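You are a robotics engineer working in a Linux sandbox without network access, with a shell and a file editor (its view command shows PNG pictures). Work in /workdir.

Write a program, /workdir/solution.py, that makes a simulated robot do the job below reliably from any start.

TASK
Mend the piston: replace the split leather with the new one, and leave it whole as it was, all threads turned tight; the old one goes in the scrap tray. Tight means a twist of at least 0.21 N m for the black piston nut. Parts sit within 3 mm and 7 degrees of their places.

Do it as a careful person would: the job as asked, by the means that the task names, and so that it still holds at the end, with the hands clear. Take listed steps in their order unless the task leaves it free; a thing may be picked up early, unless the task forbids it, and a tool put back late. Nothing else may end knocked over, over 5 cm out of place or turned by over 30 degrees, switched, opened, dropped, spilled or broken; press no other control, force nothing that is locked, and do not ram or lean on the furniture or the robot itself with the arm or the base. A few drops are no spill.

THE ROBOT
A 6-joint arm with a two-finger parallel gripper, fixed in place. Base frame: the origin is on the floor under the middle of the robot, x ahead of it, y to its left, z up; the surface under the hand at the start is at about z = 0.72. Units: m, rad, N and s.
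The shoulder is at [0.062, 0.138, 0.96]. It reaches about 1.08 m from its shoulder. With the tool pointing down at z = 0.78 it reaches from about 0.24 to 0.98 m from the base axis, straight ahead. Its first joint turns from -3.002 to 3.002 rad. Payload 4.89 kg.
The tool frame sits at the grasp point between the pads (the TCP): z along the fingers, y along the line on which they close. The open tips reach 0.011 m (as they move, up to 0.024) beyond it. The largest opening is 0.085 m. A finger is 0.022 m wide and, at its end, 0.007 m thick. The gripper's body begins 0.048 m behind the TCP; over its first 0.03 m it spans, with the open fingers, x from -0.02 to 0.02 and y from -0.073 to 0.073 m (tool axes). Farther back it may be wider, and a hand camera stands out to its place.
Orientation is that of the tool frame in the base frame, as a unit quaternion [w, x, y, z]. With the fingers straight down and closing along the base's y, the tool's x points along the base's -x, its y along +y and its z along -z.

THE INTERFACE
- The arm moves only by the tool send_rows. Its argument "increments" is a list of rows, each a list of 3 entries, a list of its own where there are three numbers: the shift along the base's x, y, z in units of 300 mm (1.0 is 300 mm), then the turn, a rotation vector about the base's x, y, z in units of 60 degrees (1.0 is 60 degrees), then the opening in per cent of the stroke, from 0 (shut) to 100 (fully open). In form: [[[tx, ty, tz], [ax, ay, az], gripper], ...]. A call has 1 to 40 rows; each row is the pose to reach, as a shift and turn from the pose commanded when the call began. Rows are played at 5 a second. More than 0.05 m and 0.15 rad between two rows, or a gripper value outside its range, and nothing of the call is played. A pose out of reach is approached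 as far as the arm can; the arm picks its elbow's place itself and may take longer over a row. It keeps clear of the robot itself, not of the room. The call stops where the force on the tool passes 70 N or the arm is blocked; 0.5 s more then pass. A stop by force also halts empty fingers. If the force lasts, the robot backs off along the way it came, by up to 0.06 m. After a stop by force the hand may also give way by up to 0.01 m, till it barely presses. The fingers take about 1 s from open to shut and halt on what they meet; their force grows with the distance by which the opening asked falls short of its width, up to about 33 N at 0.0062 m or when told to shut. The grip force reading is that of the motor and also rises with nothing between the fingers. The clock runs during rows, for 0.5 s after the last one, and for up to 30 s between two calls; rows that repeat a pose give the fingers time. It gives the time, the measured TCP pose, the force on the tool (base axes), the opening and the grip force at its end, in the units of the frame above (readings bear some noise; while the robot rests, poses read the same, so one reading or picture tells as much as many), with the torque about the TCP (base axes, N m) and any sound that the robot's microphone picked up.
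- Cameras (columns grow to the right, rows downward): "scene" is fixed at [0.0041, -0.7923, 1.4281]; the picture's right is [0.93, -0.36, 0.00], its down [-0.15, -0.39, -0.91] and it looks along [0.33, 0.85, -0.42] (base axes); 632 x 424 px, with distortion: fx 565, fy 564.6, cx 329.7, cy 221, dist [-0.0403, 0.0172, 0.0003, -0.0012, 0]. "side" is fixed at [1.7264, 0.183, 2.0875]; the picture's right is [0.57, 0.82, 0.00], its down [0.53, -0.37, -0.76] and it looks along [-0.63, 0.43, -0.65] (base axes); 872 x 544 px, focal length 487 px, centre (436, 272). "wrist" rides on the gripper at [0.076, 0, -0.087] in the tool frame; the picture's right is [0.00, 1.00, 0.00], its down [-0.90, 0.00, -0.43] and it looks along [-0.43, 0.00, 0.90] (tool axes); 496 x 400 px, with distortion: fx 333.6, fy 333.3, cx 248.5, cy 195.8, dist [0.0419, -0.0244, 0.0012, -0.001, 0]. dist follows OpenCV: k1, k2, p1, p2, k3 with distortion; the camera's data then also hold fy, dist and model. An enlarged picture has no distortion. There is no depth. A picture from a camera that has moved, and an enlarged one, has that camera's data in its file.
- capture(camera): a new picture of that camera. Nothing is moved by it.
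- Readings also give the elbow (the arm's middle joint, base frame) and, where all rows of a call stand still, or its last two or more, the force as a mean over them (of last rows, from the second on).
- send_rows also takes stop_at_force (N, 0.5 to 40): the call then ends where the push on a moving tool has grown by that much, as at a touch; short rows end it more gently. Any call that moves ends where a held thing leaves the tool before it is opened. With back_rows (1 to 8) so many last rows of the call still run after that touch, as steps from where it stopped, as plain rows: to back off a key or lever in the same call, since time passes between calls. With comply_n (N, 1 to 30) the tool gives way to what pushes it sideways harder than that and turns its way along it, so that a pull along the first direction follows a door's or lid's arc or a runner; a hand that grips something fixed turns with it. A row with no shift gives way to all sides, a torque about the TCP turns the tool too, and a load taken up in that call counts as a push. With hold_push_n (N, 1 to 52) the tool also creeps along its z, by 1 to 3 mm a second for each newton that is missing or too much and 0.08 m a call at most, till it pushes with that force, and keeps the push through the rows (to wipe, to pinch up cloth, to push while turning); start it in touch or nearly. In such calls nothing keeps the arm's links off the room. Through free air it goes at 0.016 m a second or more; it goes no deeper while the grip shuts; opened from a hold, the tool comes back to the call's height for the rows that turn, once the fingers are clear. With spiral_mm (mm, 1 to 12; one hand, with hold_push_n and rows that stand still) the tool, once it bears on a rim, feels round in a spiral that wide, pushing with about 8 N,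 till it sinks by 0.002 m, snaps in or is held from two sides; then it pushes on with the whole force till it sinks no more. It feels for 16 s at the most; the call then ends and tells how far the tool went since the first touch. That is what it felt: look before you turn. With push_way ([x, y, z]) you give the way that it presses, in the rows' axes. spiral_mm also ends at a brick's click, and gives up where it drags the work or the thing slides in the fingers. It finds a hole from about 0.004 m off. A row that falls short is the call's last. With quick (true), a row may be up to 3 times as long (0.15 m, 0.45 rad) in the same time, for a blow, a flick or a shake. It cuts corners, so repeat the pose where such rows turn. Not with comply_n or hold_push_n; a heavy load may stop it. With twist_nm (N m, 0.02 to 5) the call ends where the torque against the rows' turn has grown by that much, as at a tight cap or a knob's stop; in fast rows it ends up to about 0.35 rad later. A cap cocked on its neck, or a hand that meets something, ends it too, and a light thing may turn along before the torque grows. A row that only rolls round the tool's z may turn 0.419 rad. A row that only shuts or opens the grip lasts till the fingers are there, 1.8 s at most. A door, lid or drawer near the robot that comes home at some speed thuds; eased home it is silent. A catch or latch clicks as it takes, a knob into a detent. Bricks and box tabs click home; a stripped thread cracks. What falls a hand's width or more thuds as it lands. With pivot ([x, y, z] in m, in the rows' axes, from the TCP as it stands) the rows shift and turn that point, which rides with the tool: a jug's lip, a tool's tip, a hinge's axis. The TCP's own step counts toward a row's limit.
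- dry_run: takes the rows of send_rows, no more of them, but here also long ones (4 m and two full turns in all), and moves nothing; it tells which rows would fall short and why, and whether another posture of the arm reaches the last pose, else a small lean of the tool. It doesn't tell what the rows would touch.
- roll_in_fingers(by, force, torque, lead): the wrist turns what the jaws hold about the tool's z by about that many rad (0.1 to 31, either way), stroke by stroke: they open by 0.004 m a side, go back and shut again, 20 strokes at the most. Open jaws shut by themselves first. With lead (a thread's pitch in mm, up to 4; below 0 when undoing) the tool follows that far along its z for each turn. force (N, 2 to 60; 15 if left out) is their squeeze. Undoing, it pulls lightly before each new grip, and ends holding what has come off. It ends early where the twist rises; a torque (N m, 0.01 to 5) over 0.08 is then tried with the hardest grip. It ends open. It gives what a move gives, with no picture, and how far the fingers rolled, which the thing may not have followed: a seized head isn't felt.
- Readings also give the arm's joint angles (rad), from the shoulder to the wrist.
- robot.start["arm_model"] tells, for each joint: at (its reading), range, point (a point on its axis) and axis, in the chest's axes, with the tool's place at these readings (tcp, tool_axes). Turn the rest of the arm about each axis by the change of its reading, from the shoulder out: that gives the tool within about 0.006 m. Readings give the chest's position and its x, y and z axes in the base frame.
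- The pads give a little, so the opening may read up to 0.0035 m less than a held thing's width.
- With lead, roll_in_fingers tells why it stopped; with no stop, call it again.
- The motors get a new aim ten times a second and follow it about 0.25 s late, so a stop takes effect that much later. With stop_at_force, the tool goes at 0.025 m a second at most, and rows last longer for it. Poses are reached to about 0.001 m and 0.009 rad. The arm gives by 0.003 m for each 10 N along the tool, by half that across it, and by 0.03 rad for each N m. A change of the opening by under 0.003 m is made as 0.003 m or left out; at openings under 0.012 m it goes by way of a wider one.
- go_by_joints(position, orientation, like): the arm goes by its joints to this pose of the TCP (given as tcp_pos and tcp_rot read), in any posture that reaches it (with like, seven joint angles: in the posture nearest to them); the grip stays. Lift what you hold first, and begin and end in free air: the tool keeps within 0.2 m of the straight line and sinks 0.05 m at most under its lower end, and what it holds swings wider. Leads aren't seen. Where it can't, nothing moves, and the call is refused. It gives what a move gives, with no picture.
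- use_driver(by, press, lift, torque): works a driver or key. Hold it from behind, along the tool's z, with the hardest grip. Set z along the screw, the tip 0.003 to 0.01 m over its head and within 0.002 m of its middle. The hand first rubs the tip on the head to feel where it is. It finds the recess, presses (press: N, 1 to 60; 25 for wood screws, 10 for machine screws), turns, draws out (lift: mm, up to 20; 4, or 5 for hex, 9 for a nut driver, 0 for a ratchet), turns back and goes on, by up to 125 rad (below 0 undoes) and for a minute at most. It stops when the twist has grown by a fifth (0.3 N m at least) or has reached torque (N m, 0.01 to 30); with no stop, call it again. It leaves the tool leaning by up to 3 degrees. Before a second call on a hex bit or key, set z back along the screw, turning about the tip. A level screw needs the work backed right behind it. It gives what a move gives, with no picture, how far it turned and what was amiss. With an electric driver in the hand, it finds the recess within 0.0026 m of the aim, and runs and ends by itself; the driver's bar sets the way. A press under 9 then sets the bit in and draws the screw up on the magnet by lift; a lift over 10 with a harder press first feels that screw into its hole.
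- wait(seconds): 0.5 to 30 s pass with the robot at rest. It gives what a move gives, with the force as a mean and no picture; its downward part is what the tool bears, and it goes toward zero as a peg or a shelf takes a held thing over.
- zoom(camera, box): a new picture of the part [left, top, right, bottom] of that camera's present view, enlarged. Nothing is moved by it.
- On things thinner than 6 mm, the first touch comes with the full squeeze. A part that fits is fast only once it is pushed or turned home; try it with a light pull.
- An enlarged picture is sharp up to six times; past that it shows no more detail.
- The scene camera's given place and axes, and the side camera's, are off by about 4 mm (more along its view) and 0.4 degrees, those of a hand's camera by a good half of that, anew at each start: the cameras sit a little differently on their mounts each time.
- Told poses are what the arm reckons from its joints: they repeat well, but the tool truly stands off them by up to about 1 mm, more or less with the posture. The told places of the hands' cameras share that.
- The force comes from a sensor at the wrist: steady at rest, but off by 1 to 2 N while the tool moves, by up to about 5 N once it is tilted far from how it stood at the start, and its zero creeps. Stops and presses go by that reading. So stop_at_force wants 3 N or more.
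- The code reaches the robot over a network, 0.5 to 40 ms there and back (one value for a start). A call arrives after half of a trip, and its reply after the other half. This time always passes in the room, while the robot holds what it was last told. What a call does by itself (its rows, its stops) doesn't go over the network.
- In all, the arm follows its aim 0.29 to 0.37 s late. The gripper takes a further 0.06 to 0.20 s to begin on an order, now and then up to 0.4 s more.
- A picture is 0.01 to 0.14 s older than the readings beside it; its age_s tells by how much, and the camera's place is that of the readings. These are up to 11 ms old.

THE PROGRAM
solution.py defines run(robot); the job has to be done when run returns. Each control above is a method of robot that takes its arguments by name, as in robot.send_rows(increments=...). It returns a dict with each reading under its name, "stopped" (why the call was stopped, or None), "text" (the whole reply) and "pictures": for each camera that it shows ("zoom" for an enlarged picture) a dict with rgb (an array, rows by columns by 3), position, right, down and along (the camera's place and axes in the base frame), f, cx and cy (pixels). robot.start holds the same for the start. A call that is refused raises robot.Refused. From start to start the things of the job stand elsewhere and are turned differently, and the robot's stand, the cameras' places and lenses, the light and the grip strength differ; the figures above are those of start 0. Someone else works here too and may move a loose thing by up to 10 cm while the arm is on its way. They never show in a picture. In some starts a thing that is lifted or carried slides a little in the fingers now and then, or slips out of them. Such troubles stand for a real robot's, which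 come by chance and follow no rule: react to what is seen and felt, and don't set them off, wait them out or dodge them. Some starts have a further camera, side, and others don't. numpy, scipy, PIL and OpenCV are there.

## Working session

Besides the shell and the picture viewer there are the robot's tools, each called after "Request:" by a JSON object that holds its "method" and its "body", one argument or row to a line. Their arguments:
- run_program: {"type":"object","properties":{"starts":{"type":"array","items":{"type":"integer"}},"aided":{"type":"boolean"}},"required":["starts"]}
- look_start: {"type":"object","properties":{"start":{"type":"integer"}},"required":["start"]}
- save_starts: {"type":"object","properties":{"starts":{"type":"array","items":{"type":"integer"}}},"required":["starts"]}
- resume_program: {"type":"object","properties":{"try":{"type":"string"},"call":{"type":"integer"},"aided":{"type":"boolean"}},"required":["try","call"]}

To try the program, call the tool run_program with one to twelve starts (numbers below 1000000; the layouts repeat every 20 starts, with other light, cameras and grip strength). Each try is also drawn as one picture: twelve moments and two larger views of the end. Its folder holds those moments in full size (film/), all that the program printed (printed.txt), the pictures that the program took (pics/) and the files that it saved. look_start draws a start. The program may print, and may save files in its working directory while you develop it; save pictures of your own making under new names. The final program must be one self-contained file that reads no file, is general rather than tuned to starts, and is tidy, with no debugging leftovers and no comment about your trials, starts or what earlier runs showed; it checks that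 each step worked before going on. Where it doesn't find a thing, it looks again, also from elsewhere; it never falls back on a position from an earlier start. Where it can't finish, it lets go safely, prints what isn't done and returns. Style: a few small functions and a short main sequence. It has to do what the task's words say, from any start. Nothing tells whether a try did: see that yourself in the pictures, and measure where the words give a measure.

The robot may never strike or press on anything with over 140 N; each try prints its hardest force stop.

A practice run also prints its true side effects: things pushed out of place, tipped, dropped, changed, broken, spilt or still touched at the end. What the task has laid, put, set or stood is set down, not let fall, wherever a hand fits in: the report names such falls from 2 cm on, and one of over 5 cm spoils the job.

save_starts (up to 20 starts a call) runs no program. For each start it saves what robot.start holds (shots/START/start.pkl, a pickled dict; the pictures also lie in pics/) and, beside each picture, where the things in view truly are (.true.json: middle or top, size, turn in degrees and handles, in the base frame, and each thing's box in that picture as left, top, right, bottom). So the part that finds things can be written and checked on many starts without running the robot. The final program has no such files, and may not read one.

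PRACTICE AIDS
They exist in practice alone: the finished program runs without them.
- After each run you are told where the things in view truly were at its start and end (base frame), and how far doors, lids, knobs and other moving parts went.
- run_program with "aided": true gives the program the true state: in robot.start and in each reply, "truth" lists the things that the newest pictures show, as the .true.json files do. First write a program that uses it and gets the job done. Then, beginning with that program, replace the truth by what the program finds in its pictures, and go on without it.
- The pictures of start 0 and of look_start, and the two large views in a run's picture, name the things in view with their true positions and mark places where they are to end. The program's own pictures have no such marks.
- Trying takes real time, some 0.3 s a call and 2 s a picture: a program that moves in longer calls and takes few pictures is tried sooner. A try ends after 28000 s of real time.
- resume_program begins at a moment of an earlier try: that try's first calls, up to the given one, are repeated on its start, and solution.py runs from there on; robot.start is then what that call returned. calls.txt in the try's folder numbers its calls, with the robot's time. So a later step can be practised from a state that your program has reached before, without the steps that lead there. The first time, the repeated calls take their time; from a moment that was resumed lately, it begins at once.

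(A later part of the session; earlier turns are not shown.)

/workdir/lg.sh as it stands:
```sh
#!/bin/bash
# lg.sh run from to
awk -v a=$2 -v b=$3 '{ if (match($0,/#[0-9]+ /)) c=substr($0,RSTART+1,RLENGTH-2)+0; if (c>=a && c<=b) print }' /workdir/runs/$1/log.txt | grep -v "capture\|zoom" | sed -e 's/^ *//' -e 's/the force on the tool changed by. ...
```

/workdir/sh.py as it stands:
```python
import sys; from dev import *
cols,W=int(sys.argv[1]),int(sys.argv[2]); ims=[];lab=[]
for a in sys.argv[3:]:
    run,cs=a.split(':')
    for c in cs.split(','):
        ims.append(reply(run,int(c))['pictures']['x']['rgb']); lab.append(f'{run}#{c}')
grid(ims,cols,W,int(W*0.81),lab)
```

```bash
cd /workdir && ./lg.sh 030_start37 85 135 230; cat dev.py
```

```text
#85 r10  t=305 p=[0.731, 0.3204, 0.8004] yaw=0.01 lean=[0. 0.] F=[-0.1, -0.3, 0.1] Mz=-0.01 op=0.0848 gf=0.0 
fit spreader guess=[0.7305 0.3201 0.7584] top=[0.731  0.3203 0.7578] n=[-0.1  0. ] agree=0.77 sq=-0.000 err(mm)=[ 1.   0.3 -0.2] truetilt=0 [0.8 0.7 0.8]
<locate Pose(spreader [0.731  0.3203 0.7578] tilt 0.1)
>pick spreader Pose(spreader [0.731  0.3203 0.7578] tilt 0.1) 
#88 r2  t=307 p=[0.731, 0.3204, 0.8004] yaw=0.01 lean=[0. 0.] F=[0.0, -0.3, 0.3] Mz=-0.01 op=0.046 gf=0.0 
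#89 r11 f5 t=309 p=[0.7304, 0.3205, 0.7726] yaw=0.01 lean=[0. 0.] F=[-0.3, -0.2, 0.2] Mz=0.01 op=0.046 gf=0.1 
#90 r4  t=311 p=[0.7303, 0.3204, 0.7725] yaw=0.01 lean=[0. 0.] F=[0.0, 0.1, 0.2] Mz=0.01 op=0.034 gf=36.7 
<pick True
>park spreader 
>set_down spreader [0.5695 0.3975 0.7204] 
#91 r8  t=314 p=[0.7311, 0.3201, 0.8236] yaw=0.00 lean=[0.002 0.   ] F=[-0.1, -0.2, -0.4] Mz=-0.01 op=0.0464 gf=0.1 DROP: the held thing left the tool
#92 wait0 {'seconds': 0.5} t=315 p=[0.7312, 0.3201, 0.8235] yaw=0.00 lean=[0.002 0.   ] F=[0.0, -0.2, -0.3] Mz=-0.02 op=0.0464 gf=0.0 
>let_go spreader 
#93 r4  t=316 p=[0.7312, 0.3201, 0.8236] yaw=0.00 lean=[0.002 0.   ] F=[-0.2, -0.2, -0.2] Mz=-0.03 op=0.0464 gf=0.1 
#94 r2  t=317 p=[0.7312, 0.3204, 0.8304] yaw=0.00 lean=[0.002 0.   ] F=[0.0, 0.1, -0.4] Mz=-0.02 op=0.0464 gf=0.0 
<set_down True
>locate spreader 
#95 r2  t=318 p=[0.7303, 0.3206, 0.8] yaw=-0.00 lean=[ 0.002 -0.   ] F=[0.4, -0.1, -0.1] Mz=-0.02 op=0.0853 gf=0.0 
fit spreader guess=[0.7312 0.3201 0.7404] top=[0.7284 0.3219 0.7378] n=[-3.7 -1.9] agree=0.31 sq=-0.000 err(mm)=[ -1.    2.2 -20.2] truetilt=0 [0.2 0.4 0.4]
flipfit spreader guess=[0.7312 0.3201 0.7404] top=[0.7343 0.32   0.7497] n=[11.  -2.4] agree=0.38 sq=-0.000 err(mm)=[ 2.4  0.4 -8.2] truetilt=0 [0.3 0.6]
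fit spreader guess=[0.7324 0.3213 0.7404] top=[0.7275 0.3222 0.7397] n=[-0.6  2.3] agree=0.30 sq=-0.000 err(mm)=[ -2.4   1.8 -18.3] truetilt=0 [0.3 0.4 0.3]
flipfit spreader guess=[0.7324 0.3213 0.7404] top=[0.7323 0.3199 0.7536] n=[11.6  0.3] agree=0.48 sq=-0.000 err(mm)=[ 0.2 -0.2 -4.2] truetilt=0 [0.5 0.6]
fit spreader guess=[0.8084 0.3553 0.7404] top=[0.8216 0.3588 0.7285] n=[-2.8  1.4] agree=0.35 sq=0.000 err(mm)=[ 92.1  38.6 -29.5] truetilt=0 [0.3 0.6 0.3]
flipfit spreader guess=[0.8084 0.3553 0.7404] top=[0.8206 0.3587 0.7293] n=[0.2 0.2] agree=0.66 sq=0.000 err(mm)=[ 90.5  38.7 -28.7] truetilt=0 [0.7 0.7]
#100 r5  t=320 p=[0.8197, 0.3586, 0.8307] yaw=-0.00 lean=[0. 0.] F=[0.0, -0.4, 0.0] Mz=-0.02 op=0.0853 gf=0.0 
fit spreader guess=[0.8206 0.3587 0.7293] top=[0.8261 0.3601 0.7249] n=[ 0.9 -0.9] agree=0.47 sq=-0.000 err(mm)=[ 95.9  40.3 -33.1] truetilt=0 [0.4 1.  0.4]
flipfit spreader guess=[0.8206 0.3587 0.7293] top=[0.8239 0.36   0.7305] n=[ 0.7 -0.4] agree=0.73 sq=-0.000 err(mm)=[ 93.8  40.1 -27.5] truetilt=0 [0.7 0.7]
<locate Pose(spreader(flipped) [0.8239 0.36   0.7305] tilt 0.8)
>locate_tray 
>search scrap tray <lambda> [0.7367 0.0953] 
#103 r14  t=323 p=[0.6763, 0.0953, 1.0504] yaw=-0.00 lean=[ 0.002 -0.   ] F=[-0.1, -0.3, 0.5] Mz=-0.01 op=0.0853 gf=0.1 
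<search (array([0.7357, 0.0954]), np.float64(-0.5934119456780721))
#105 r5  t=326 p=[0.7357, 0.0952, 0.9708] yaw=-0.00 lean=[ 0.002 -0.   ] F=[0.0, -0.3, -0.1] Mz=-0.02 op=0.0853 gf=0.0 
<tray (array([0.7361, 0.0953]), np.float64(-0.5934119456780721)) {'name': 'scrap', 'top': [0.737, 0.095, 0.724], 'size': [0.104, 0.079], 'yaw': -124.0}
>choose_spots 
#107 r12  t=329 p=[0.5801, 0.3206, 0.9705] yaw=-0.00 lean=[ 0.002 -0.   ] F=[-0.2, 0.0, 0.0] Mz=-0.01 op=0.0853 gf=0.1 
<spots [array([0.5691, 0.3985]), array([0.5371, 0.2985]), array([0.6391, 0.4145]), array([0.6831, 0.2125])]
>bring split leather scrap in_tray 
>locate split leather 
#109 r10  t=332 p=[0.7307, 0.3201, 0.8003] yaw=-0.01 lean=[ 0.002 -0.   ] F=[0.0, -0.3, 0.1] Mz=-0.04 op=0.0853 gf=0.0 
fit split leather guess=[0.7305 0.3201 0.7474] top=[0.7306 0.3198 0.747 ] n=[ 0.2 -0. ] agree=0.82 sq=0.000 err(mm)=[ 0.6 -0.2 -0. ] truetilt=0 [0.9 0.9 0.3]
<locate Pose(split leather [0.7306 0.3198 0.747 ] tilt 0.2)
>in_tray split leather Pose(split leather [0.7306 0.3198 0.747 ] tilt 0.2) 
<in_tray False
>pick split leather Pose(split leather [0.7306 0.3198 0.747 ] tilt 0.2) 
#112 r2  t=333 p=[0.7304, 0.32, 0.7764] yaw=-0.01 lean=[ 0.002 -0.   ] F=[-0.2, -0.1, -0.2] Mz=-0.03 op=0.0684 gf=0.1 
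#113 r8 f5 t=335 p=[0.7306, 0.3199, 0.7568] yaw=-0.01 lean=[ 0.002 -0.   ] F=[0.1, 0.0, 0.0] Mz=0.01 op=0.0684 gf=0.0 
#114 r4  t=337 p=[0.7306, 0.32, 0.757] yaw=-0.00 lean=[ 0.002 -0.   ] F=[-0.6, -0.8, 0.2] Mz=0.0 op=0.056 gf=33.6 
<pick True
>scrap split leather 
#115 r8  t=339 p=[0.7302, 0.3199, 0.8108] yaw=-0.00 lean=[ 0.002 -0.   ] F=[-0.1, -0.5, -2.0] Mz=-0.02 op=0.056 gf=33.7 
#116 r11  t=342 p=[0.7364, 0.0951, 0.7737] yaw=-0.59 lean=[ 0.111 -0.08 ] F=[-0.5, 0.1, -1.7] Mz=-0.04 op=0.056 gf=33.8 
>park split leather 
>set_down split leather [0.5691 0.3985 0.7204] 
#118 r16  t=346 p=[0.5689, 0.3984, 0.7736] yaw=-0.59 lean=[ 0.116 -0.073] F=[-0.3, -0.4, -2.1] Mz=-0.04 op=0.056 gf=34.0 
#119 r14 f4 t=349 p=[0.5694, 0.3985, 0.7453] yaw=-0.59 lean=[ 0.116 -0.073] F=[-0.3, -0.4, -1.8] Mz=0.0 op=0.056 gf=33.5 st 12: FORCE
#120 wait0 {'seconds': 0.5} t=350 p=[0.5696, 0.3985, 0.7454] yaw=-0.59 lean=[ 0.116 -0.073] F=[-0.6, 0.0, -1.8] Mz=0.0 op=0.056 gf=33.6 
>let_go split leather 
#121 r4  t=352 p=[0.5696, 0.3985, 0.7454] yaw=-0.59 lean=[ 0.116 -0.073] F=[-0.7, -0.4, 0.3] Mz=0.01 op=0.068 gf=0.1 
#122 r6  t=354 p=[0.5692, 0.3984, 0.8306] yaw=-0.59 lean=[ 0.116 -0.073] F=[-0.7, -0.2, -0.4] Mz=-0.01 op=0.068 gf=0.1 
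<set_down True
>locate_tray 
>search scrap tray <lambda> [0.7361 0.0953] 
#123 r7  t=356 p=[0.5688, 0.3985, 1.0504] yaw=-0.59 lean=[ 0.116 -0.073] F=[-0.4, 0.1, 0.0] Mz=-0.03 op=0.068 gf=0.1 
#124 r10  t=358 p=[0.6756, 0.0954, 1.0506] yaw=0.00 lean=[-0.002  0.   ] F=[-0.2, -0.1, 0.3] Mz=0.0 op=0.068 gf=0.1 
#125 r2  t=360 p=[0.6756, 0.0955, 1.0506] yaw=0.00 lean=[-0.002  0.   ] F=[-0.4, -0.1, 0.0] Mz=0.0 op=0.0848 gf=0.1 
<search (array([0.7362, 0.0954]), np.float64(-0.5934119456780721))
#127 r5  t=362 p=[0.7364, 0.0953, 0.9696] yaw=0.00 lean=[-0.    -0.004] F=[-0.4, 0.0, 0.0] Mz=-0.03 op=0.0848 gf=0.2 
<tray (array([0.7373, 0.0956]), np.float64(-0.5934119456780721)) {'name': 'scrap', 'top': [0.737, 0.095, 0.724], 'size': [0.104, 0.079], 'yaw': -124.0}
>locate split leather 
#129 r18  t=366 p=[0.5689, 0.3982, 0.8299] yaw=-0.00 lean=[-0.    -0.004] F=[-0.3, -0.1, 0.3] Mz=-0.03 op=0.0848 gf=0.1 
fit split leather guess=[0.5689 0.3984 0.7324] top=[0.5721 0.3974 0.7318] n=[ 0.3 -0. ] agree=0.87 sq=0.000 err(mm)=[ 1.1  0.4 -0.2] truetilt=0 [0.9 1.  0.1]
flipfit split leather guess=[0.5689 0.3984 0.7324] top=[0.5715 0.398  0.7418] n=[-1.7  1. ] agree=0.42 sq=-0.000 err(mm)=[0.7 0.9 9.8] truetilt=0 [0.3 1. ]
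<locate Pose(split leather [0.5719 0.3974 0.7324] tilt 0.0)
>in_tray split leather Pose(split leather [0.5719 0.3974 0.7324] tilt 0.0) 
<in_tray False
>pick split leather Pose(split leather [0.5719 0.3974 0.7324] tilt 0.0) 
>line_up split leather Pose(split leather [0.5719 0.3974 0.7324] tilt 0.0) 
#132 r3  t=368 p=[0.5691, 0.3984, 0.8806] yaw=-0.00 lean=[ 0.002 -0.004] F=[-0.3, -0.2, -0.6] Mz=-0.02 op=0.0848 gf=0.1 
#133 r3  t=369 p=[0.5716, 0.3975, 0.8806] yaw=-0.17 lean=[-0.    -0.004] F=[-0.5, 0.2, -0.3] Mz=-0.01 op=0.0848 gf=0.1 
#134 r4  t=371 p=[0.5722, 0.3972, 0.8002] yaw=-0.17 lean=[ 0.002 -0.004] F=[-0.5, -0.2, 0.4] Mz=0.0 op=0.0848 gf=0.1 
import pickle,glob,cv2,numpy as np
def load(f):
    o=pickle.load(open(f,'rb')); return o, list(o['pictures'].values())[0]
def grid(ims,cols,W,H=None,labels=None):
    H=H or W; out=[]
    for k,i in enumerate(ims):
        i=np.clip(i,0,255).astype(np.uint8)
        if i.ndim==2: i=np.dstack([i]*3)
        s=min(W/i.shape[1],H/i.shape[0]); i=cv2.resize(i,None,fx=s,fy=s,interpolation=cv2.INTER_AREA if s<1 else cv2.INTER_CUBIC)
        c=np.zeros((H,W,3),np.uint8); c[:min(H,i.shape[0]),:min(W,i.shape[1])]=i[:H,:W]
        if labels: cv2.putText(c,str(labels[k]),(3,14),0,0.5,(255,0,255),1)
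        out.append(c)
    while len(out)%cols: out.append(np.zeros((H,W,3),np.uint8))
    cv2.imwrite('/tmp/m.png',np.vstack([np.hstack(out[r:r+cols]) for r in range(0,len(out),cols)])[:,:,::-1])
import json,os,re
def picfile(run,call):
    calls=[int(l.split()[0]) for l in open(f'runs/{run}/calls.txt') if re.search(r'^\d+ .*(capture|zoom)',l)]
    fs=sorted((f for f in glob.glob(f'runs/{run}/pics/*.png') if not os.path.basename(f).startswith('000_')),key=lambda f:int(os.path.basename(f).split('_')[0]))
    assert len(fs)==len(calls),(len(fs),len(calls))
    return fs[calls.index(call)]
def reply(run,call):
    f=picfile(run,call); p=json.load(open(f[:-4]+'.json')); p['rgb']=cv2.imread(f)[:,:,::-1].copy()
    return {'pictures':{'x':p}}
```

```bash
cd /workdir && sed -n 285,332p core.py; ./lg.sh 030_start37 135 240 200 | grep -v "^#.* r[0-9]* .*gf=0" | head -120
```

```text
    """The yaw and lean for working at xy: upright if that leaves room, and with the least cost of the yaw."""
    options = [(yaw, lean) for yaw in yaws for lean in np.radians([0, 8, 14, 20, 25, 30])]
    return min(options, key=lambda o: cost(o[0]) + 40 * o[1] + 4000 * max(0, 0.015 - clearance(xy, *o, axis)))


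def swinging_place(spots, axis):
    """The spot and yaw at which the hand can lean to both sides, across the arm, farthest from everything."""
    def room(spot, yaw):
        from_piston = abs((axis - spot[:2]) @ [np.sin(yaw), -np.cos(yaw)]) - 0.1
        return min(from_piston, *(clearance(spot, yaw, lean, axis) for lean in SWING))

    places = [(spot, np.arctan2(spot[1], spot[0]) + np.radians(turn)) for spot in spots for turn in (70, 90, 110)]
    return max(places, key=lambda place: room(*place))


# ---------------------------------------------------------------- moving

class Hand:
    """The arm, with its tool pointing down. aim and aim_rot follow the commanded pose, from which rows count."""

    def __init__(self, robot):
        self.robot, self.asked = robot, OPEN
        self.note(robot.start)
        self.aim, self.aim_rot = self.pos, self.rot

    def note(self, reply):
        w, x, y, z = reply["tcp_rot"]
        self.pos, self.rot = np.array(reply["tcp_pos"]), Rotation.from_quat([x, y, z, w])
        self.yaw = reply["joint angles"][0] - reply["joint angles"][-1]
        self.opening, self.force, self.load = reply["opening"], reply["grasp_force"], np.array(reply["contact_force"])
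        return reply["stopped"]

    def settle(self):
        """Let the arm come to rest after a call that has moved its commanded pose."""
        self.note(self.robot.wait(seconds=0.5))
        self.aim, self.aim_rot = self.pos, self.rot

    def play(self, shifts, turns, **options):
        rows = [[list(shift / 0.3), list(turn / np.radians(60)), min(100.0, 100 * self.asked / OPEN)]
                for shift, turn in zip(shifts, turns)]
        stopped = self.note(self.robot.send_rows(increments=rows + rows[-1:], **options))
        self.aim, self.aim_rot = self.aim + shifts[-1], Rotation.from_rotvec(turns[-1]) * self.aim_rot
        miss, turn_miss = self.pos - self.aim, (self.rot * self.aim_rot.inv()).as_rotvec()
        if stopped or np.linalg.norm(miss) > 0.005:
            self.settle()
        elif np.linalg.norm(self.load) < 2.5:  # a free arm rests scattered round its commanded pose
            self.aim, self.aim_rot = self.aim + 0.25 * miss, Rotation.from_rotvec(0.25 * turn_miss) * self.aim_rot
        return stopped
fit split leather guess=[0.5719 0.3974 0.7324] top=[0.5723 0.3972 0.732 ] n=[ 0.1 -0.1] agree=0.88 sq=0.000 err(mm)=[ 1.3  0.2 -0. ] truetilt=0 [0.9 1.  0.1]
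flipfit split leather guess=[0.5719 0.3974 0.7324] top=[0.5791 0.3958 0.7269] n=[-3.4  5.1] agree=0.44 sq=0.000 err(mm)=[ 8.4 -1.7 -5.1] truetilt=0 [0.4 0.5]
<line_up Pose(split leather [0.5721 0.3972 0.7324] tilt 0.0)
#139 r4  t=376 p=[0.5718, 0.3968, 0.7419] yaw=-0.17 lean=[ 0.002 -0.002] F=[-0.4, -0.9, 0.6] Mz=-0.01 op=0.0555 gf=25.8 
<pick True
>scrap split leather 
#140 r6  t=378 p=[0.5717, 0.3972, 0.774] yaw=-0.17 lean=[ 0.002 -0.002] F=[0.0, -0.3, -2.2] Mz=-0.02 op=0.0555 gf=25.9 
#141 r15  t=381 p=[0.7371, 0.0956, 0.7735] yaw=-0.59 lean=[ 0.116 -0.079] F=[-0.8, 0.0, -2.1] Mz=-0.01 op=0.0555 gf=25.7 
>park split leather 
>set_down split leather [0.5691 0.3985 0.7204] 
#144 wait0 {'seconds': 0.5} t=386 p=[0.569, 0.3985, 0.7745] yaw=-0.59 lean=[ 0.114 -0.077] F=[-0.1, -0.7, 0.1] Mz=-0.03 op=0.0677 gf=0.0 
>let_go split leather 
<set_down True
>locate_tray 
>search scrap tray <lambda> [0.7373 0.0956] 
<search (array([0.7369, 0.0947]), np.float64(-0.5934119456780721))
<tray (array([0.7375, 0.0953]), np.float64(-0.5934119456780721)) {'name': 'scrap', 'top': [0.737, 0.095, 0.724], 'size': [0.104, 0.079], 'yaw': -124.0}
>locate split leather 
fit split leather guess=[0.569  0.3985 0.7324] top=[0.5786 0.3905 0.7299] n=[-5.4 -8.8] agree=0.29 sq=0.000 err(mm)=[-6.8 20.5 -2. ] truetilt=0 [0.3 0.3 0.3]
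flipfit split leather guess=[0.569  0.3985 0.7324] top=[0.5775 0.3926 0.7304] n=[ 1.4 -0.6] agree=0.31 sq=0.000 err(mm)=[-8.7 21.7 -1.6] truetilt=0 [0.3 0.4]
fit split leather guess=[0.747  0.561  0.7324] top=[0.755  0.5516 0.7335] n=[-0.1 -0. ] agree=0.22 sq=0.000 err(mm)=[169.  180.6   1.5] truetilt=0 [0.2 0.2 0.3]
flipfit split leather guess=[0.747  0.561  0.7324] top=[0.7552 0.5581 0.7316] n=[-0.2 -1.7] agree=0.20 sq=0.000 err(mm)=[169.2 187.3  -0.4] truetilt=0 [0.2 0.2]
fit split leather guess=[0.747  0.235  0.7324] top=[0.7423 0.2269 0.7292] n=[1.4 2.5] agree=0.26 sq=0.000 err(mm)=[ 156.2 -144.4   -2.8] truetilt=0 [0.3 0.2 0.2]
flipfit split leather guess=[0.747  0.235  0.7324] top=[0.7586 0.2376 0.7296] n=[0.1 0.8] agree=0.20 sq=0.000 err(mm)=[ 172.6 -133.5   -2.4] truetilt=0 [0.2 0.1]
fit split leather guess=[0.7305 0.3201 0.7474] top=[0.723  0.3262 0.7461] n=[-0.9 -2.4] agree=0.34 sq=0.000 err(mm)=[137.1 -44.6  14.1] truetilt=0 [0.3 0.3 0.3]
>search split leather detect [0.569  0.3985] 
fit split leather guess=[0.4269 0.2487 0.7324] top=[0.4263 0.2481 0.7393] n=[ 5.7 -5.8] agree=0.32 sq=-0.000 err(mm)=[-160.3 -122.3    7.3] truetilt=0 [0.3 0.3 0.3]
flipfit split leather guess=[0.4269 0.2487 0.7324] top=[0.4251 0.2479 0.7301] n=[ 2.9 -2.6] agree=0.35 sq=0.000 err(mm)=[-161.2 -122.8   -1.9] truetilt=0 [0.4 0.3]
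fit split leather guess=[0.7629 0.2027 0.7324] top=[0.7694 0.2015 0.7339] n=[ 0.5 -0.3] agree=0.21 sq=-0.000 err(mm)=[ 183.4 -169.4    1.9] truetilt=0 [0.2 0.3 0.2]
flipfit split leather guess=[0.7629 0.2027 0.7324] top=[0.7673 0.2067 0.7299] n=[-2.1 -1.4] agree=0.18 sq=0.000 err(mm)=[ 181.5 -164.1   -2.1] truetilt=0 [0.2 0.2]
fit split leather guess=[0.4249 0.2167 0.7324] top=[0.428  0.2081 0.7279] n=[0.1 1.2] agree=0.32 sq=-0.000 err(mm)=[-158.1 -163.    -4.1] truetilt=0 [0.3 0.4 0.4]
flipfit split leather guess=[0.4249 0.2167 0.7324] top=[0.4283 0.2102 0.725 ] n=[-1.6  4. ] agree=0.33 sq=-0.000 err(mm)=[-157.6 -161.3   -7. ] truetilt=0 [0.3 0.3]
fit split leather guess=[0.7305 0.3201 0.7474] top=[0.7206 0.3246 0.7486] n=[0.  0.1] agree=0.40 sq=-0.000 err(mm)=[134.6 -46.4  16.6] truetilt=0 [0.4 0.4 0.3]
fit split leather guess=[0.6752 0.3045 0.7324] top=[0.6764 0.3061 0.7313] n=[ 0.3 -1.5] agree=0.19 sq=0.000 err(mm)=[ 90.4 -64.8  -0.7] truetilt=0 [0.2 0.2 0.1]
flipfit split leather guess=[0.6752 0.3045 0.7324] top=[0.6774 0.3092 0.7312] n=[-1.5 -1.4] agree=0.20 sq=0.000 err(mm)=[ 91.6 -61.6  -0.8] truetilt=0 [0.2 0.1]
fit split leather guess=[0.4232 0.2285 0.7324] top=[0.4179 0.2297 0.7308] n=[1.2 1.8] agree=0.35 sq=0.000 err(mm)=[-168.2 -141.5   -1.2] truetilt=0 [0.4 0.3 0.3]
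flipfit split leather guess=[0.4232 0.2285 0.7324] top=[0.4143 0.2388 0.7345] n=[0.1 1.5] agree=0.35 sq=-0.000 err(mm)=[-171.7 -132.3    2.5] truetilt=0 [0.3 0.4]
fit split leather guess=[0.9212 0.1165 0.7324] top=[0.9308 0.107  0.7306] n=[0.7 1.9] agree=0.22 sq=0.000 err(mm)=[ 344.8 -264.2   -1.4] truetilt=0 [0.2 0.2 0.2]
flipfit split leather guess=[0.9212 0.1165 0.7324] top=[0.9233 0.1148 0.729 ] n=[-1.3  0.1] agree=0.17 sq=0.000 err(mm)=[ 337.4 -256.2   -3. ] truetilt=0 [0.2 0.2]
fit split leather guess=[0.4252 0.7705 0.7324] top=[0.422  0.7634 0.7293] n=[0.1 0.4] agree=0.32 sq=0.000 err(mm)=[-164.   392.3   -2.7] truetilt=0 [0.3 0.3 0.3]
flipfit split leather guess=[0.4252 0.7705 0.7324] top=[0.4178 0.7818 0.7247] n=[-2.1  0.7] agree=0.29 sq=0.000 err(mm)=[-168.   410.8   -7.3] truetilt=0 [0.3 0.4]
fit split leather guess=[0.7305 0.3201 0.7474] top=[0.7252 0.3212 0.7448] n=[0.6 1.7] agree=0.24 sq=-0.000 err(mm)=[139.2 -50.   12.8] truetilt=0 [0.3 0.2 0.3]
fit split leather guess=[0.8272 0.3015 0.7324] top=[0.8192 0.3079 0.7317] n=[-1.1 -1.6] agree=0.20 sq=0.000 err(mm)=[233.4 -62.9  -0.3] truetilt=0 [0.2 0.2 0.2]
flipfit split leather guess=[0.8272 0.3015 0.7324] top=[0.8272 0.308  0.7273] n=[0.4 1.9] agree=0.24 sq=0.000 err(mm)=[241.2 -63.2  -4.7] truetilt=0 [0.3 0.2]
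fit split leather guess=[0.7305 0.3201 0.7474] top=[0.7261 0.3243 0.742 ] n=[1.  0.8] agree=0.36 sq=0.000 err(mm)=[140.  -46.8  10. ] truetilt=0 [0.3 0.4 0.4]
fit split leather guess=[0.6501 0.4479 0.7324] top=[0.6474 0.4494 0.7276] n=[-2.7  1. ] agree=0.21 sq=0.000 err(mm)=[61.7 78.3 -4.4] truetilt=0 [0.2 0.2 0.2]
flipfit split leather guess=[0.6501 0.4479 0.7324] top=[0.6461 0.4481 0.7337] n=[-1.9  0.8] agree=0.25 sq=-0.000 err(mm)=[60.3 77.   1.7] truetilt=0 [0.3 0.1]
fit split leather guess=[0.6461 0.0559 0.7324] top=[0.6432 0.0552 0.7335] n=[-1.5 -2.4] agree=0.23 sq=-0.000 err(mm)=[  57.3 -315.5    1.5] truetilt=0 [0.2 0.2 0.3]
flipfit split leather guess=[0.6461 0.0559 0.7324] top=[0.6447 0.0546 0.7351] n=[ 0.  -0.8] agree=0.30 sq=-0.000 err(mm)=[  58.7 -316.3    3.1] truetilt=0 [0.3 0.2]
fit split leather guess=[0.9301 0.0099 0.7324] top=[0.9332 0.0107 0.7325] n=[-1. -1.] agree=0.36 sq=-0.000 err(mm)=[ 347.3 -360.2    0.5] truetilt=0 [0.4 0.4 0.3]
flipfit split leather guess=[0.9301 0.0099 0.7324] top=[0.9423 0.0075 0.73  ] n=[ 0.2 -0.5] agree=0.32 sq=0.000 err(mm)=[ 356.3 -363.4   -2. ] truetilt=0 [0.3 0.3]
fit split leather guess=[0.4221 0.5199 0.7324] top=[0.4262 0.5323 0.7227] n=[-2.1 -2.5] agree=0.36 sq=0.000 err(mm)=[-159.5  161.6   -9.3] truetilt=0 [0.3 0.4 0.4]
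flipfit split leather guess=[0.4221 0.5199 0.7324] top=[0.4233 0.5205 0.7319] n=[ 3.5 -2.5] agree=0.39 sq=0.000 err(mm)=[-163.1  149.7   -0.1] truetilt=0 [0.4 0.3]
fit split leather guess=[0.7305 0.3201 0.7474] top=[0.7257 0.3205 0.7437] n=[0.4 1.9] agree=0.29 sq=0.000 err(mm)=[139.7 -50.7  11.7] truetilt=0 [0.3 0.2 0.3]
fit split leather guess=[0.8255 0.0553 0.7324] top=[0.8348 0.0509 0.7256] n=[-1.3 -0.5] agree=0.18 sq=0.000 err(mm)=[ 248.9 -320.    -6.4] truetilt=0 [0.1 0.3 0.1]
flipfit split leather guess=[0.8255 0.0553 0.7324] top=[0.8337 0.0547 0.7265] n=[0.8 4. ] agree=0.17 sq=0.000 err(mm)=[ 247.6 -316.7   -5.4] truetilt=0 [0.2 0.1]
fit split leather guess=[0.8255 0.4473 0.7324] top=[0.8311 0.4479 0.7315] n=[1.3 0.6] agree=0.24 sq=0.000 err(mm)=[245.   76.9  -0.5] truetilt=0 [0.2 0.2 0.2]
flipfit split leather guess=[0.8255 0.4473 0.7324] top=[0.8344 0.4464 0.7318] n=[ 0.2 -1.3] agree=0.22 sq=0.000 err(mm)=[248.3  75.5  -0.2] truetilt=0 [0.2 0.2]
fit split leather guess=[0.8015 0.4393 0.7324] top=[0.7992 0.4502 0.7255] n=[-4.1  0.9] agree=0.24 sq=0.000 err(mm)=[213.6  79.1  -6.4] truetilt=0 [0.3 0.2 0.2]
flipfit split leather guess=[0.8015 0.4393 0.7324] top=[0.7982 0.4489 0.7299] n=[ 0.4 -1.7] agree=0.22 sq=0.000 err(mm)=[212.1  78.1  -2.1] truetilt=0 [0.2 0.3]
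fit split leather guess=[0.7305 0.3201 0.7474] top=[0.7228 0.3193 0.747 ] n=[3.1 2.5] agree=0.43 sq=0.000 err(mm)=[136.5 -52.   15. ] truetilt=0 [0.4 0.5 0.3]
fit split leather guess=[0.7305 0.3201 0.7474] top=[0.7309 0.3221 0.7406] n=[-2.7 -4.3] agree=0.42 sq=0.000 err(mm)=[145.2 -48.5   8.6] truetilt=0 [0.3 0.6 0.4]
fit split leather guess=[ 0.8741 -0.0692  0.7324] top=[ 0.8713 -0.0685  0.7299] n=[-0.4  1.4] agree=0.33 sq=-0.000 err(mm)=[ 285.4 -439.7   -2.1] truetilt=0 [0.3 0.3 0.4]
flipfit split leather guess=[ 0.8741 -0.0692  0.7324] top=[ 0.8639 -0.058   0.7349] n=[1.1 0.3] agree=0.33 sq=-0.000 err(mm)=[ 277.8 -429.1    2.9] truetilt=0 [0.3 0.4]
fit split leather guess=[0.7305 0.3201 0.7474] top=[0.7315 0.3206 0.7372] n=[-9.4 -4.6] agree=0.44 sq=0.000 err(mm)=[146.5 -49.9   5.3] truetilt=0 [0.4 0.5 0.5]
fit split leather guess=[0.5999 0.3222 0.7324] top=[0.5973 0.3192 0.7359] n=[0.7 0.1] agree=0.30 sq=-0.000 err(mm)=[ 11.2 -51.8   3.9] truetilt=0 [0.3 0.3 0.3]
flipfit split leather guess=[0.5999 0.3222 0.7324] top=[0.5928 0.3156 0.7324] n=[-2.3  0.3] agree=0.36 sq=-0.000 err(mm)=[  7.1 -55.4   0.4] truetilt=0 [0.4 0.4]
fit split leather guess=[0.6459 0.1962 0.7324] top=[0.6429 0.1967 0.7338] n=[-1.8  1.7] agree=0.20 sq=-0.000 err(mm)=[  57.1 -174.5    1.8] truetilt=0 [0.2 0.2 0.3]
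flipfit split leather guess=[0.6459 0.1962 0.7324] top=[0.6494 0.2012 0.7304] n=[-5.4  2.6] agree=0.24 sq=0.000 err(mm)=[  64.  -170.1   -1.5] truetilt=0 [0.3 0.2]
fit split leather guess=[ 0.4179 -0.2338  0.7324] top=[ 0.422  -0.2231  0.7358] n=[-4.2 -0.1] agree=0.32 sq=-0.000 err(mm)=[-163.6 -594.1    3.8] truetilt=0 [0.3 0.3 0.3]
flipfit split leather guess=[ 0.4179 -0.2338  0.7324] top=[ 0.4213 -0.2293  0.7279] n=[-3.   1.4] agree=0.35 sq=-0.000 err(mm)=[-164.4 -600.5   -4. ] truetilt=0 [0.4 0.3]
fit split leather guess=[ 0.6459 -0.1918  0.7324] top=[ 0.6467 -0.197   0.7294] n=[-3.9 -1.2] agree=0.24 sq=0.000 err(mm)=[  61.1 -567.8   -2.5] truetilt=0 [0.2 0.3 0.2]
flipfit split leather guess=[ 0.6459 -0.1918  0.7324] top=[ 0.6511 -0.1995  0.7271] n=[-2.5 -1. ] agree=0.21 sq=0.000 err(mm)=[  65.3 -570.4   -4.9] truetilt=0 [0.2 0.3]
fit split leather guess=[0.7305 0.3201 0.7474] top=[0.7283 0.3181 0.7482] n=[-0.8  0.1] agree=0.23 sq=0.000 err(mm)=[142.3 -52.9  16.2] truetilt=0 [0.2 0.2 0.3]
fit split leather guess=[0.8255 0.1971 0.7324] top=[0.8331 0.1991 0.7283] n=[ 0.8 -0.7] agree=0.21 sq=0.000 err(mm)=[ 247.  -171.9   -3.7] truetilt=0 [0.2 0.2 0.1]
flipfit split leather guess=[0.8255 0.1971 0.7324] top=[0.8331 0.1959 0.727 ] n=[-0.6 -0.3] agree=0.22 sq=0.000 err(mm)=[ 247.2 -175.1   -5. ] truetilt=0 [0.2 0.2]
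fit split leather guess=[ 0.8275 -0.1969  0.7324] top=[ 0.8325 -0.1977  0.7297] n=[-0.3 -0.6] agree=0.24 sq=0.000 err(mm)=[ 246.5 -568.6   -2.3] truetilt=0 [0.2 0.3 0.2]
flipfit split leather guess=[ 0.8275 -0.1969  0.7324] top=[ 0.8377 -0.1976  0.7279] n=[-0.2  1.7] agree=0.23 sq=0.000 err(mm)=[ 251.7 -568.8   -4.1] truetilt=0 [0.2 0.2]
fit split leather guess=[ 0.8875 -0.1829  0.7324] top=[ 0.8946 -0.1885  0.7291] n=[-0.8  0.6] agree=0.23 sq=0.000 err(mm)=[ 308.6 -559.5   -2.9] truetilt=0 [0.2 0.3 0.4]
flipfit split leather guess=[ 0.8875 -0.1829  0.7324] top=[ 0.8848 -0.185   0.7304] n=[-1.6 -2.5] agree=0.24 sq=0.000 err(mm)=[ 299.  -555.7   -1.6] truetilt=0 [0.2 0.3]
fit split leather guess=[0.8015 0.1891 0.7324] top=[0.7955 0.1975 0.7302] n=[-1.8  2.1] agree=0.21 sq=0.000 err(mm)=[ 209.7 -173.8   -1.8] truetilt=0 [0.2 0.2 0.2]
flipfit split leather guess=[0.8015 0.1891 0.7324] top=[0.7961 0.1974 0.7337] n=[-1.1 -0.5] agree=0.23 sq=-0.000 err(mm)=[ 210.2 -173.6    1.7] truetilt=0 [0.2 0.2]
fit split leather guess=[0.7305 0.3201 0.7474] top=[0.7348 0.3251 0.7417] n=[ 0.6 -2.5] agree=0.25 sq=0.000 err(mm)=[148.7 -45.7   9.7] truetilt=0 [0.3 0.2 0.2]
fit split leather guess=[ 0.8791 -0.0854  0.7324] top=[ 0.8717 -0.0847  0.7291] n=[0.7 0.8] agree=0.34 sq=0.000 err(mm)=[ 285.6 -455.8   -2.9] truetilt=0 [0.3 0.4 0.3]
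flipfit split leather guess=[ 0.8791 -0.0854  0.7324] top=[ 0.8871 -0.0829  0.7317] n=[3.5 1. ] agree=0.24 sq=-0.000 err(mm)=[ 300.7 -454.    -0.3] truetilt=0 [0.2 0.2]
fit split leather guess=[ 0.8771 -0.3174  0.7324] top=[ 0.8706 -0.3279  0.7296] n=[0.1 0.8] agree=0.34 sq=0.000 err(mm)=[ 284.6 -698.9   -2.4] truetilt=0 [0.3 0.4 0.4]
flipfit split leather guess=[ 0.8771 -0.3174  0.7324] top=[ 0.8858 -0.32    0.7318] n=[-3.  -0.4] agree=0.26 sq=-0.000 err(mm)=[ 300.1 -690.9   -0.2] truetilt=0 [0.3 0.2]
fit split leather guess=[ 0.8831 -0.0594  0.7324] top=[ 0.8948 -0.0622  0.7274] n=[0.9 0.5] agree=0.24 sq=0.000 err(mm)=[ 308.7 -433.2   -4.6] truetilt=0 [0.2 0.2 0.3]
flipfit split leather guess=[ 0.8831 -0.0594  0.7324] top=[ 0.8849 -0.0572  0.7344] n=[-0.9 -3.7] agree=0.31 sq=-0.000 err(mm)=[ 299.  -427.8    2.4] truetilt=0 [0.3 0.4]
fit split leather guess=[ 0.9215 -0.017   0.7324] top=[ 0.9208 -0.021   0.7318] n=[-0.2 -0.2] agree=0.30 sq=-0.000 err(mm)=[ 334.9 -392.    -0.2] truetilt=0 [0.3 0.3 0.2]
flipfit split leather guess=[ 0.9215 -0.017   0.7324] top=[ 0.9134 -0.0092  0.7341] n=[-0.6  0.6] agree=0.27 sq=-0.000 err(mm)=[ 327.4 -380.2    2.1] truetilt=0 [0.3 0.3]
fit split leather guess=[ 0.6475 -0.057   0.7324] top=[ 0.6461 -0.0542  0.7291] n=[-2.2  1.1] agree=0.24 sq=0.000 err(mm)=[  60.4 -425.3   -2.9] truetilt=0 [0.2 0.2 0.3]
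flipfit split leather guess=[ 0.6475 -0.057   0.7324] top=[ 0.6479 -0.0531  0.7336] n=[0.6 0. ] agree=0.22 sq=-0.000 err(mm)=[  61.9 -424.1    1.6] truetilt=0 [0.2 0.2]
fit split leather guess=[0.4255 0.021  0.7324] top=[0.4166 0.0264 0.7338] n=[-0.   1.6] agree=0.32 sq=-0.000 err(mm)=[-169.4 -344.8    1.8] truetilt=0 [0.3 0.3 0.4]
flipfit split leather guess=[0.4255 0.021  0.7324] top=[0.4167 0.0223 0.7357] n=[-2.   0.7] agree=0.34 sq=0.000 err(mm)=[-169.1 -348.8    3.7] truetilt=0 [0.3 0.3]
fit split leather guess=[ 0.4175 -0.393   0.7324] top=[ 0.4226 -0.3833  0.7341] n=[0.5 1.3] agree=0.38 sq=0.000 err(mm)=[-163.4 -754.5    2.1] truetilt=0 [0.4 0.4 0.4]
flipfit split leather guess=[ 0.4175 -0.393   0.7324] top=[ 0.4191 -0.3884  0.7252] n=[1.3 6.7] agree=0.39 sq=0.000 err(mm)=[-167.  -760.1   -6.8] truetilt=0 [0.4 0.4]
fit split leather guess=[ 0.8257 -0.0561  0.7324] top=[ 0.833  -0.0534  0.7269] n=[-0.6  1.4] agree=0.22 sq=0.000 err(mm)=[ 247.  -424.6   -5.1] truetilt=0 [0.2 0.3 0.2]
flipfit split leather guess=[ 0.8257 -0.0561  0.7324] top=[ 0.8307 -0.0525  0.7303] n=[-1.8  4. ] agree=0.21 sq=0.000 err(mm)=[ 244.9 -423.9   -1.7] truetilt=0 [0.2 0.2]
fit split leather guess=[ 0.8237 -0.4481  0.7324] top=[ 0.8318 -0.4518  0.7255] n=[-0.7  1.6] agree=0.18 sq=0.000 err(mm)=[ 245.9 -822.9   -6.5] truetilt=0 [0.1 0.2 0.2]
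flipfit split leather guess=[ 0.8237 -0.4481  0.7324] top=[ 0.831  -0.4527  0.7285] n=[-2.2 -4.3] agree=0.17 sq=0.000 err(mm)=[ 245.2 -823.3   -3.5] truetilt=0 [0.2 0.2]
fit split leather guess=[ 0.7977 -0.4401  0.7324] top=[ 0.7918 -0.4484  0.7305] n=[-2.4 -2.7] agree=0.22 sq=-0.000 err(mm)=[ 206.  -819.2   -1.5] truetilt=0 [0.2 0.2 0.3]
flipfit split leather guess=[ 0.7977 -0.4401  0.7324] top=[ 0.7924 -0.4481  0.7345] n=[-1.6  1.1] agree=0.23 sq=-0.000 err(mm)=[ 206.6 -819.2    2.5] truetilt=0 [0.2 0.3]
fit split leather guess=[ 0.8758 -0.1115  0.7324] top=[ 0.8681 -0.1115  0.7338] n=[-0.4  0.5] agree=0.29 sq=-0.000 err(mm)=[ 282.1 -482.5    1.8] truetilt=0 [0.3 0.2 0.3]
flipfit split leather guess=[ 0.8758 -0.1115  0.7324] top=[ 0.882  -0.1027  0.7303] n=[-1.3 -0.4] agree=0.34 sq=0.000 err(mm)=[ 296.2 -473.7   -1.7] truetilt=0 [0.3 0.3]
fit split leather guess=[ 0.8818 -0.0115  0.7324] top=[ 0.881  -0.0097  0.7317] n=[-2.6 -1.7] agree=0.25 sq=-0.000 err(mm)=[ 295.3 -380.5   -0.3] truetilt=0 [0.2 0.3 0.2]
flipfit split leather guess=[ 0.8818 -0.0115  0.7324] top=[ 0.8925 -0.0044  0.7284] n=[ 0.7 -3.1] agree=0.22 sq=0.000 err(mm)=[ 306.5 -375.1   -3.6] truetilt=0 [0.2 0.2]
fit split leather guess=[ 0.9418 -0.0015  0.7324] top=[ 0.9538 -0.0001  0.7265] n=[-0.1 -2.6] agree=0.27 sq=0.000 err(mm)=[ 367.8 -370.9   -5.5] truetilt=0 [0.3 0.2 0.3]
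flipfit split leather guess=[ 0.9418 -0.0015  0.7324] top=[ 0.9441 -0.0073  0.7312] n=[ 1.3 -0.1] agree=0.31 sq=0.000 err(mm)=[ 357.9 -378.3   -0.8] truetilt=0 [0.3 0.3]
fit split leather guess=[ 0.7658 -0.3595  0.7324] top=[ 0.7714 -0.3596  0.7337] n=[ 0.1 -1.8] agree=0.25 sq=-0.000 err(mm)=[ 185.4 -730.4    1.7] truetilt=0 [0.3 0.2 0.3]
flipfit split leather guess=[ 0.7658 -0.3595  0.7324] top=[ 0.7626 -0.3585  0.7284] n=[0.  0.8] agree=0.26 sq=0.000 err(mm)=[ 176.6 -729.6   -3.6] truetilt=0 [0.2 0.4]
>withdraw 
```

```bash
cd /workdir && grep -n "capture\|zoom" runs/030_start37/calls.txt | sed -n 30,60p | cut -c1-100; python sh.py 3 420 030_start37:96,97,98,99,101,102
```

```text
97:97 318.2 s zoom
98:98 318.2 s zoom
99:99 318.3 s zoom
101:101 319.9 s capture
102:102 319.9 s zoom
104:104 323.4 s capture
106:106 325.6 s capture
108:108 328.8 s capture
110:110 331.5 s capture
111:111 331.5 s zoom
117:117 342.2 s capture
126:126 359.9 s capture
128:128 362.1 s capture
130:130 366.5 s capture
131:131 366.6 s zoom
135:135 370.6 s capture
136:136 370.6 s zoom
142:142 381.2 s capture
150:150 394.6 s capture
152:152 396.8 s capture
154:154 401.2 s capture
155:155 401.2 s zoom
156:156 401.2 s zoom
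157:157 401.3 s zoom
158:158 401.3 s zoom
160:160 403.8 s capture
161:161 403.9 s zoom
162:162 403.9 s zoom
163:163 403.9 s zoom
164:164 404.0 s zoom
166:166 405.6 s capture
```

View /tmp/m.png

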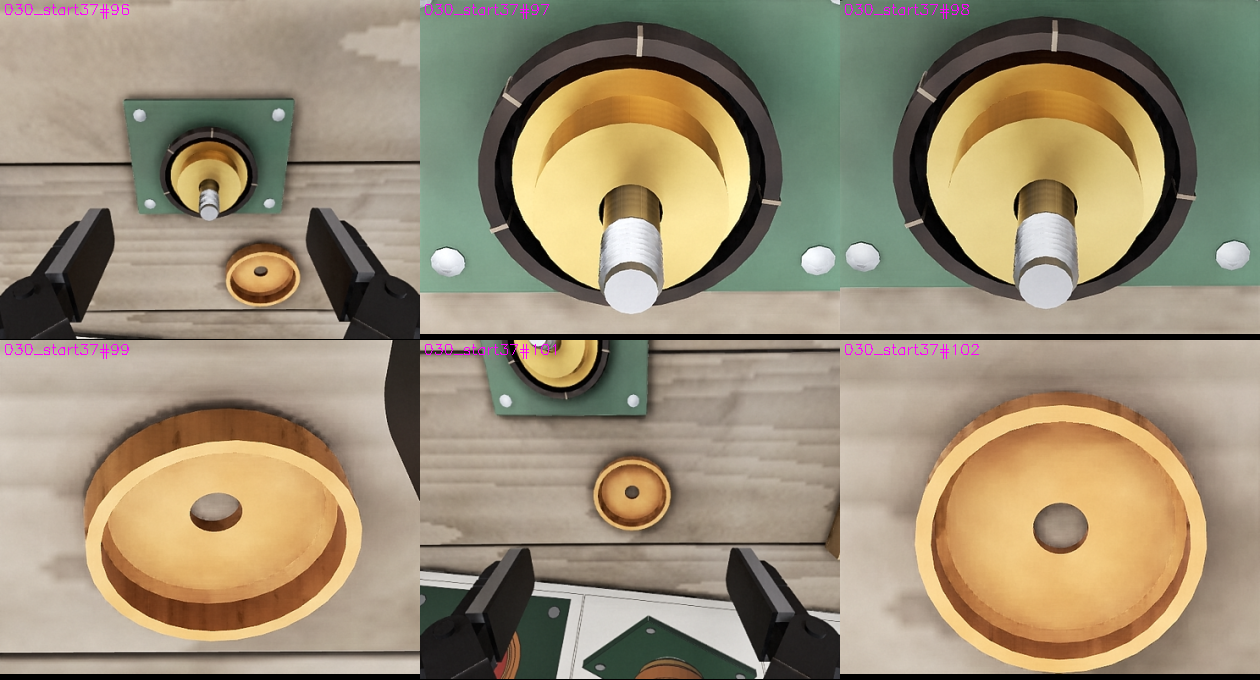

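```bash
cd /workdir && for s in 33 34; do grep -n "DROP" runs/030_start$s/log.txt | cut -c1-160; grep -n "search.*detect" runs/030_start$s/log.txt; done; ls runs/030_start33; cat runs/030_start33/printed.txt
```

```text
127:      #77 send_rows10  t=304 p=[0.5392, 0.2679, 0.7763] yaw=0.00 lean=[-0.002 -0.004] F=[0.4, 0.6, -0.1] Mz=0.01 op=0.054 gf=0.0 DROP: the held thing left t
140:    >search valve disc detect [0.5392 0.2678] 
184:    >search valve disc detect [0.7273 0.2696] 
208:    >search valve disc detect [0.6032 0.2733] 
228:    >search valve disc detect [0.6032 0.2733] 
125:      #75 send_rows6  t=284 p=[0.6794, 0.2611, 0.7765] yaw=0.00 lean=[0.002 0.004] F=[0.0, -0.2, 0.4] Mz=0.01 op=0.0547 gf=0.1 DROP: the held thing left the
203:    #115 send_rows8  t=334 p=[0.7808, 0.3197, 0.8112] yaw=0.00 lean=[ 0.    -0.006] F=[0.2, 0.1, -0.4] Mz=-0.01 op=0.0642 gf=0.1 DROP: the held thing left t
235:    #130 send_rows15  t=350 p=[0.6543, -0.0173, 0.7729] yaw=-0.52 lean=[ 0.006 -0.002] F=[0.2, 0.9, 0.6] Mz=0.01 op=0.0642 gf=0.0 DROP: the held thing left 
260:    >search split leather detect [ 0.6543 -0.0168] 
calls.txt
film
film.png
log.txt
pics
printed.txt
solution.py
Not finished: the valve disc is nowhere to be seen.
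END t 372.2 calls 184 cpu 4.9
```

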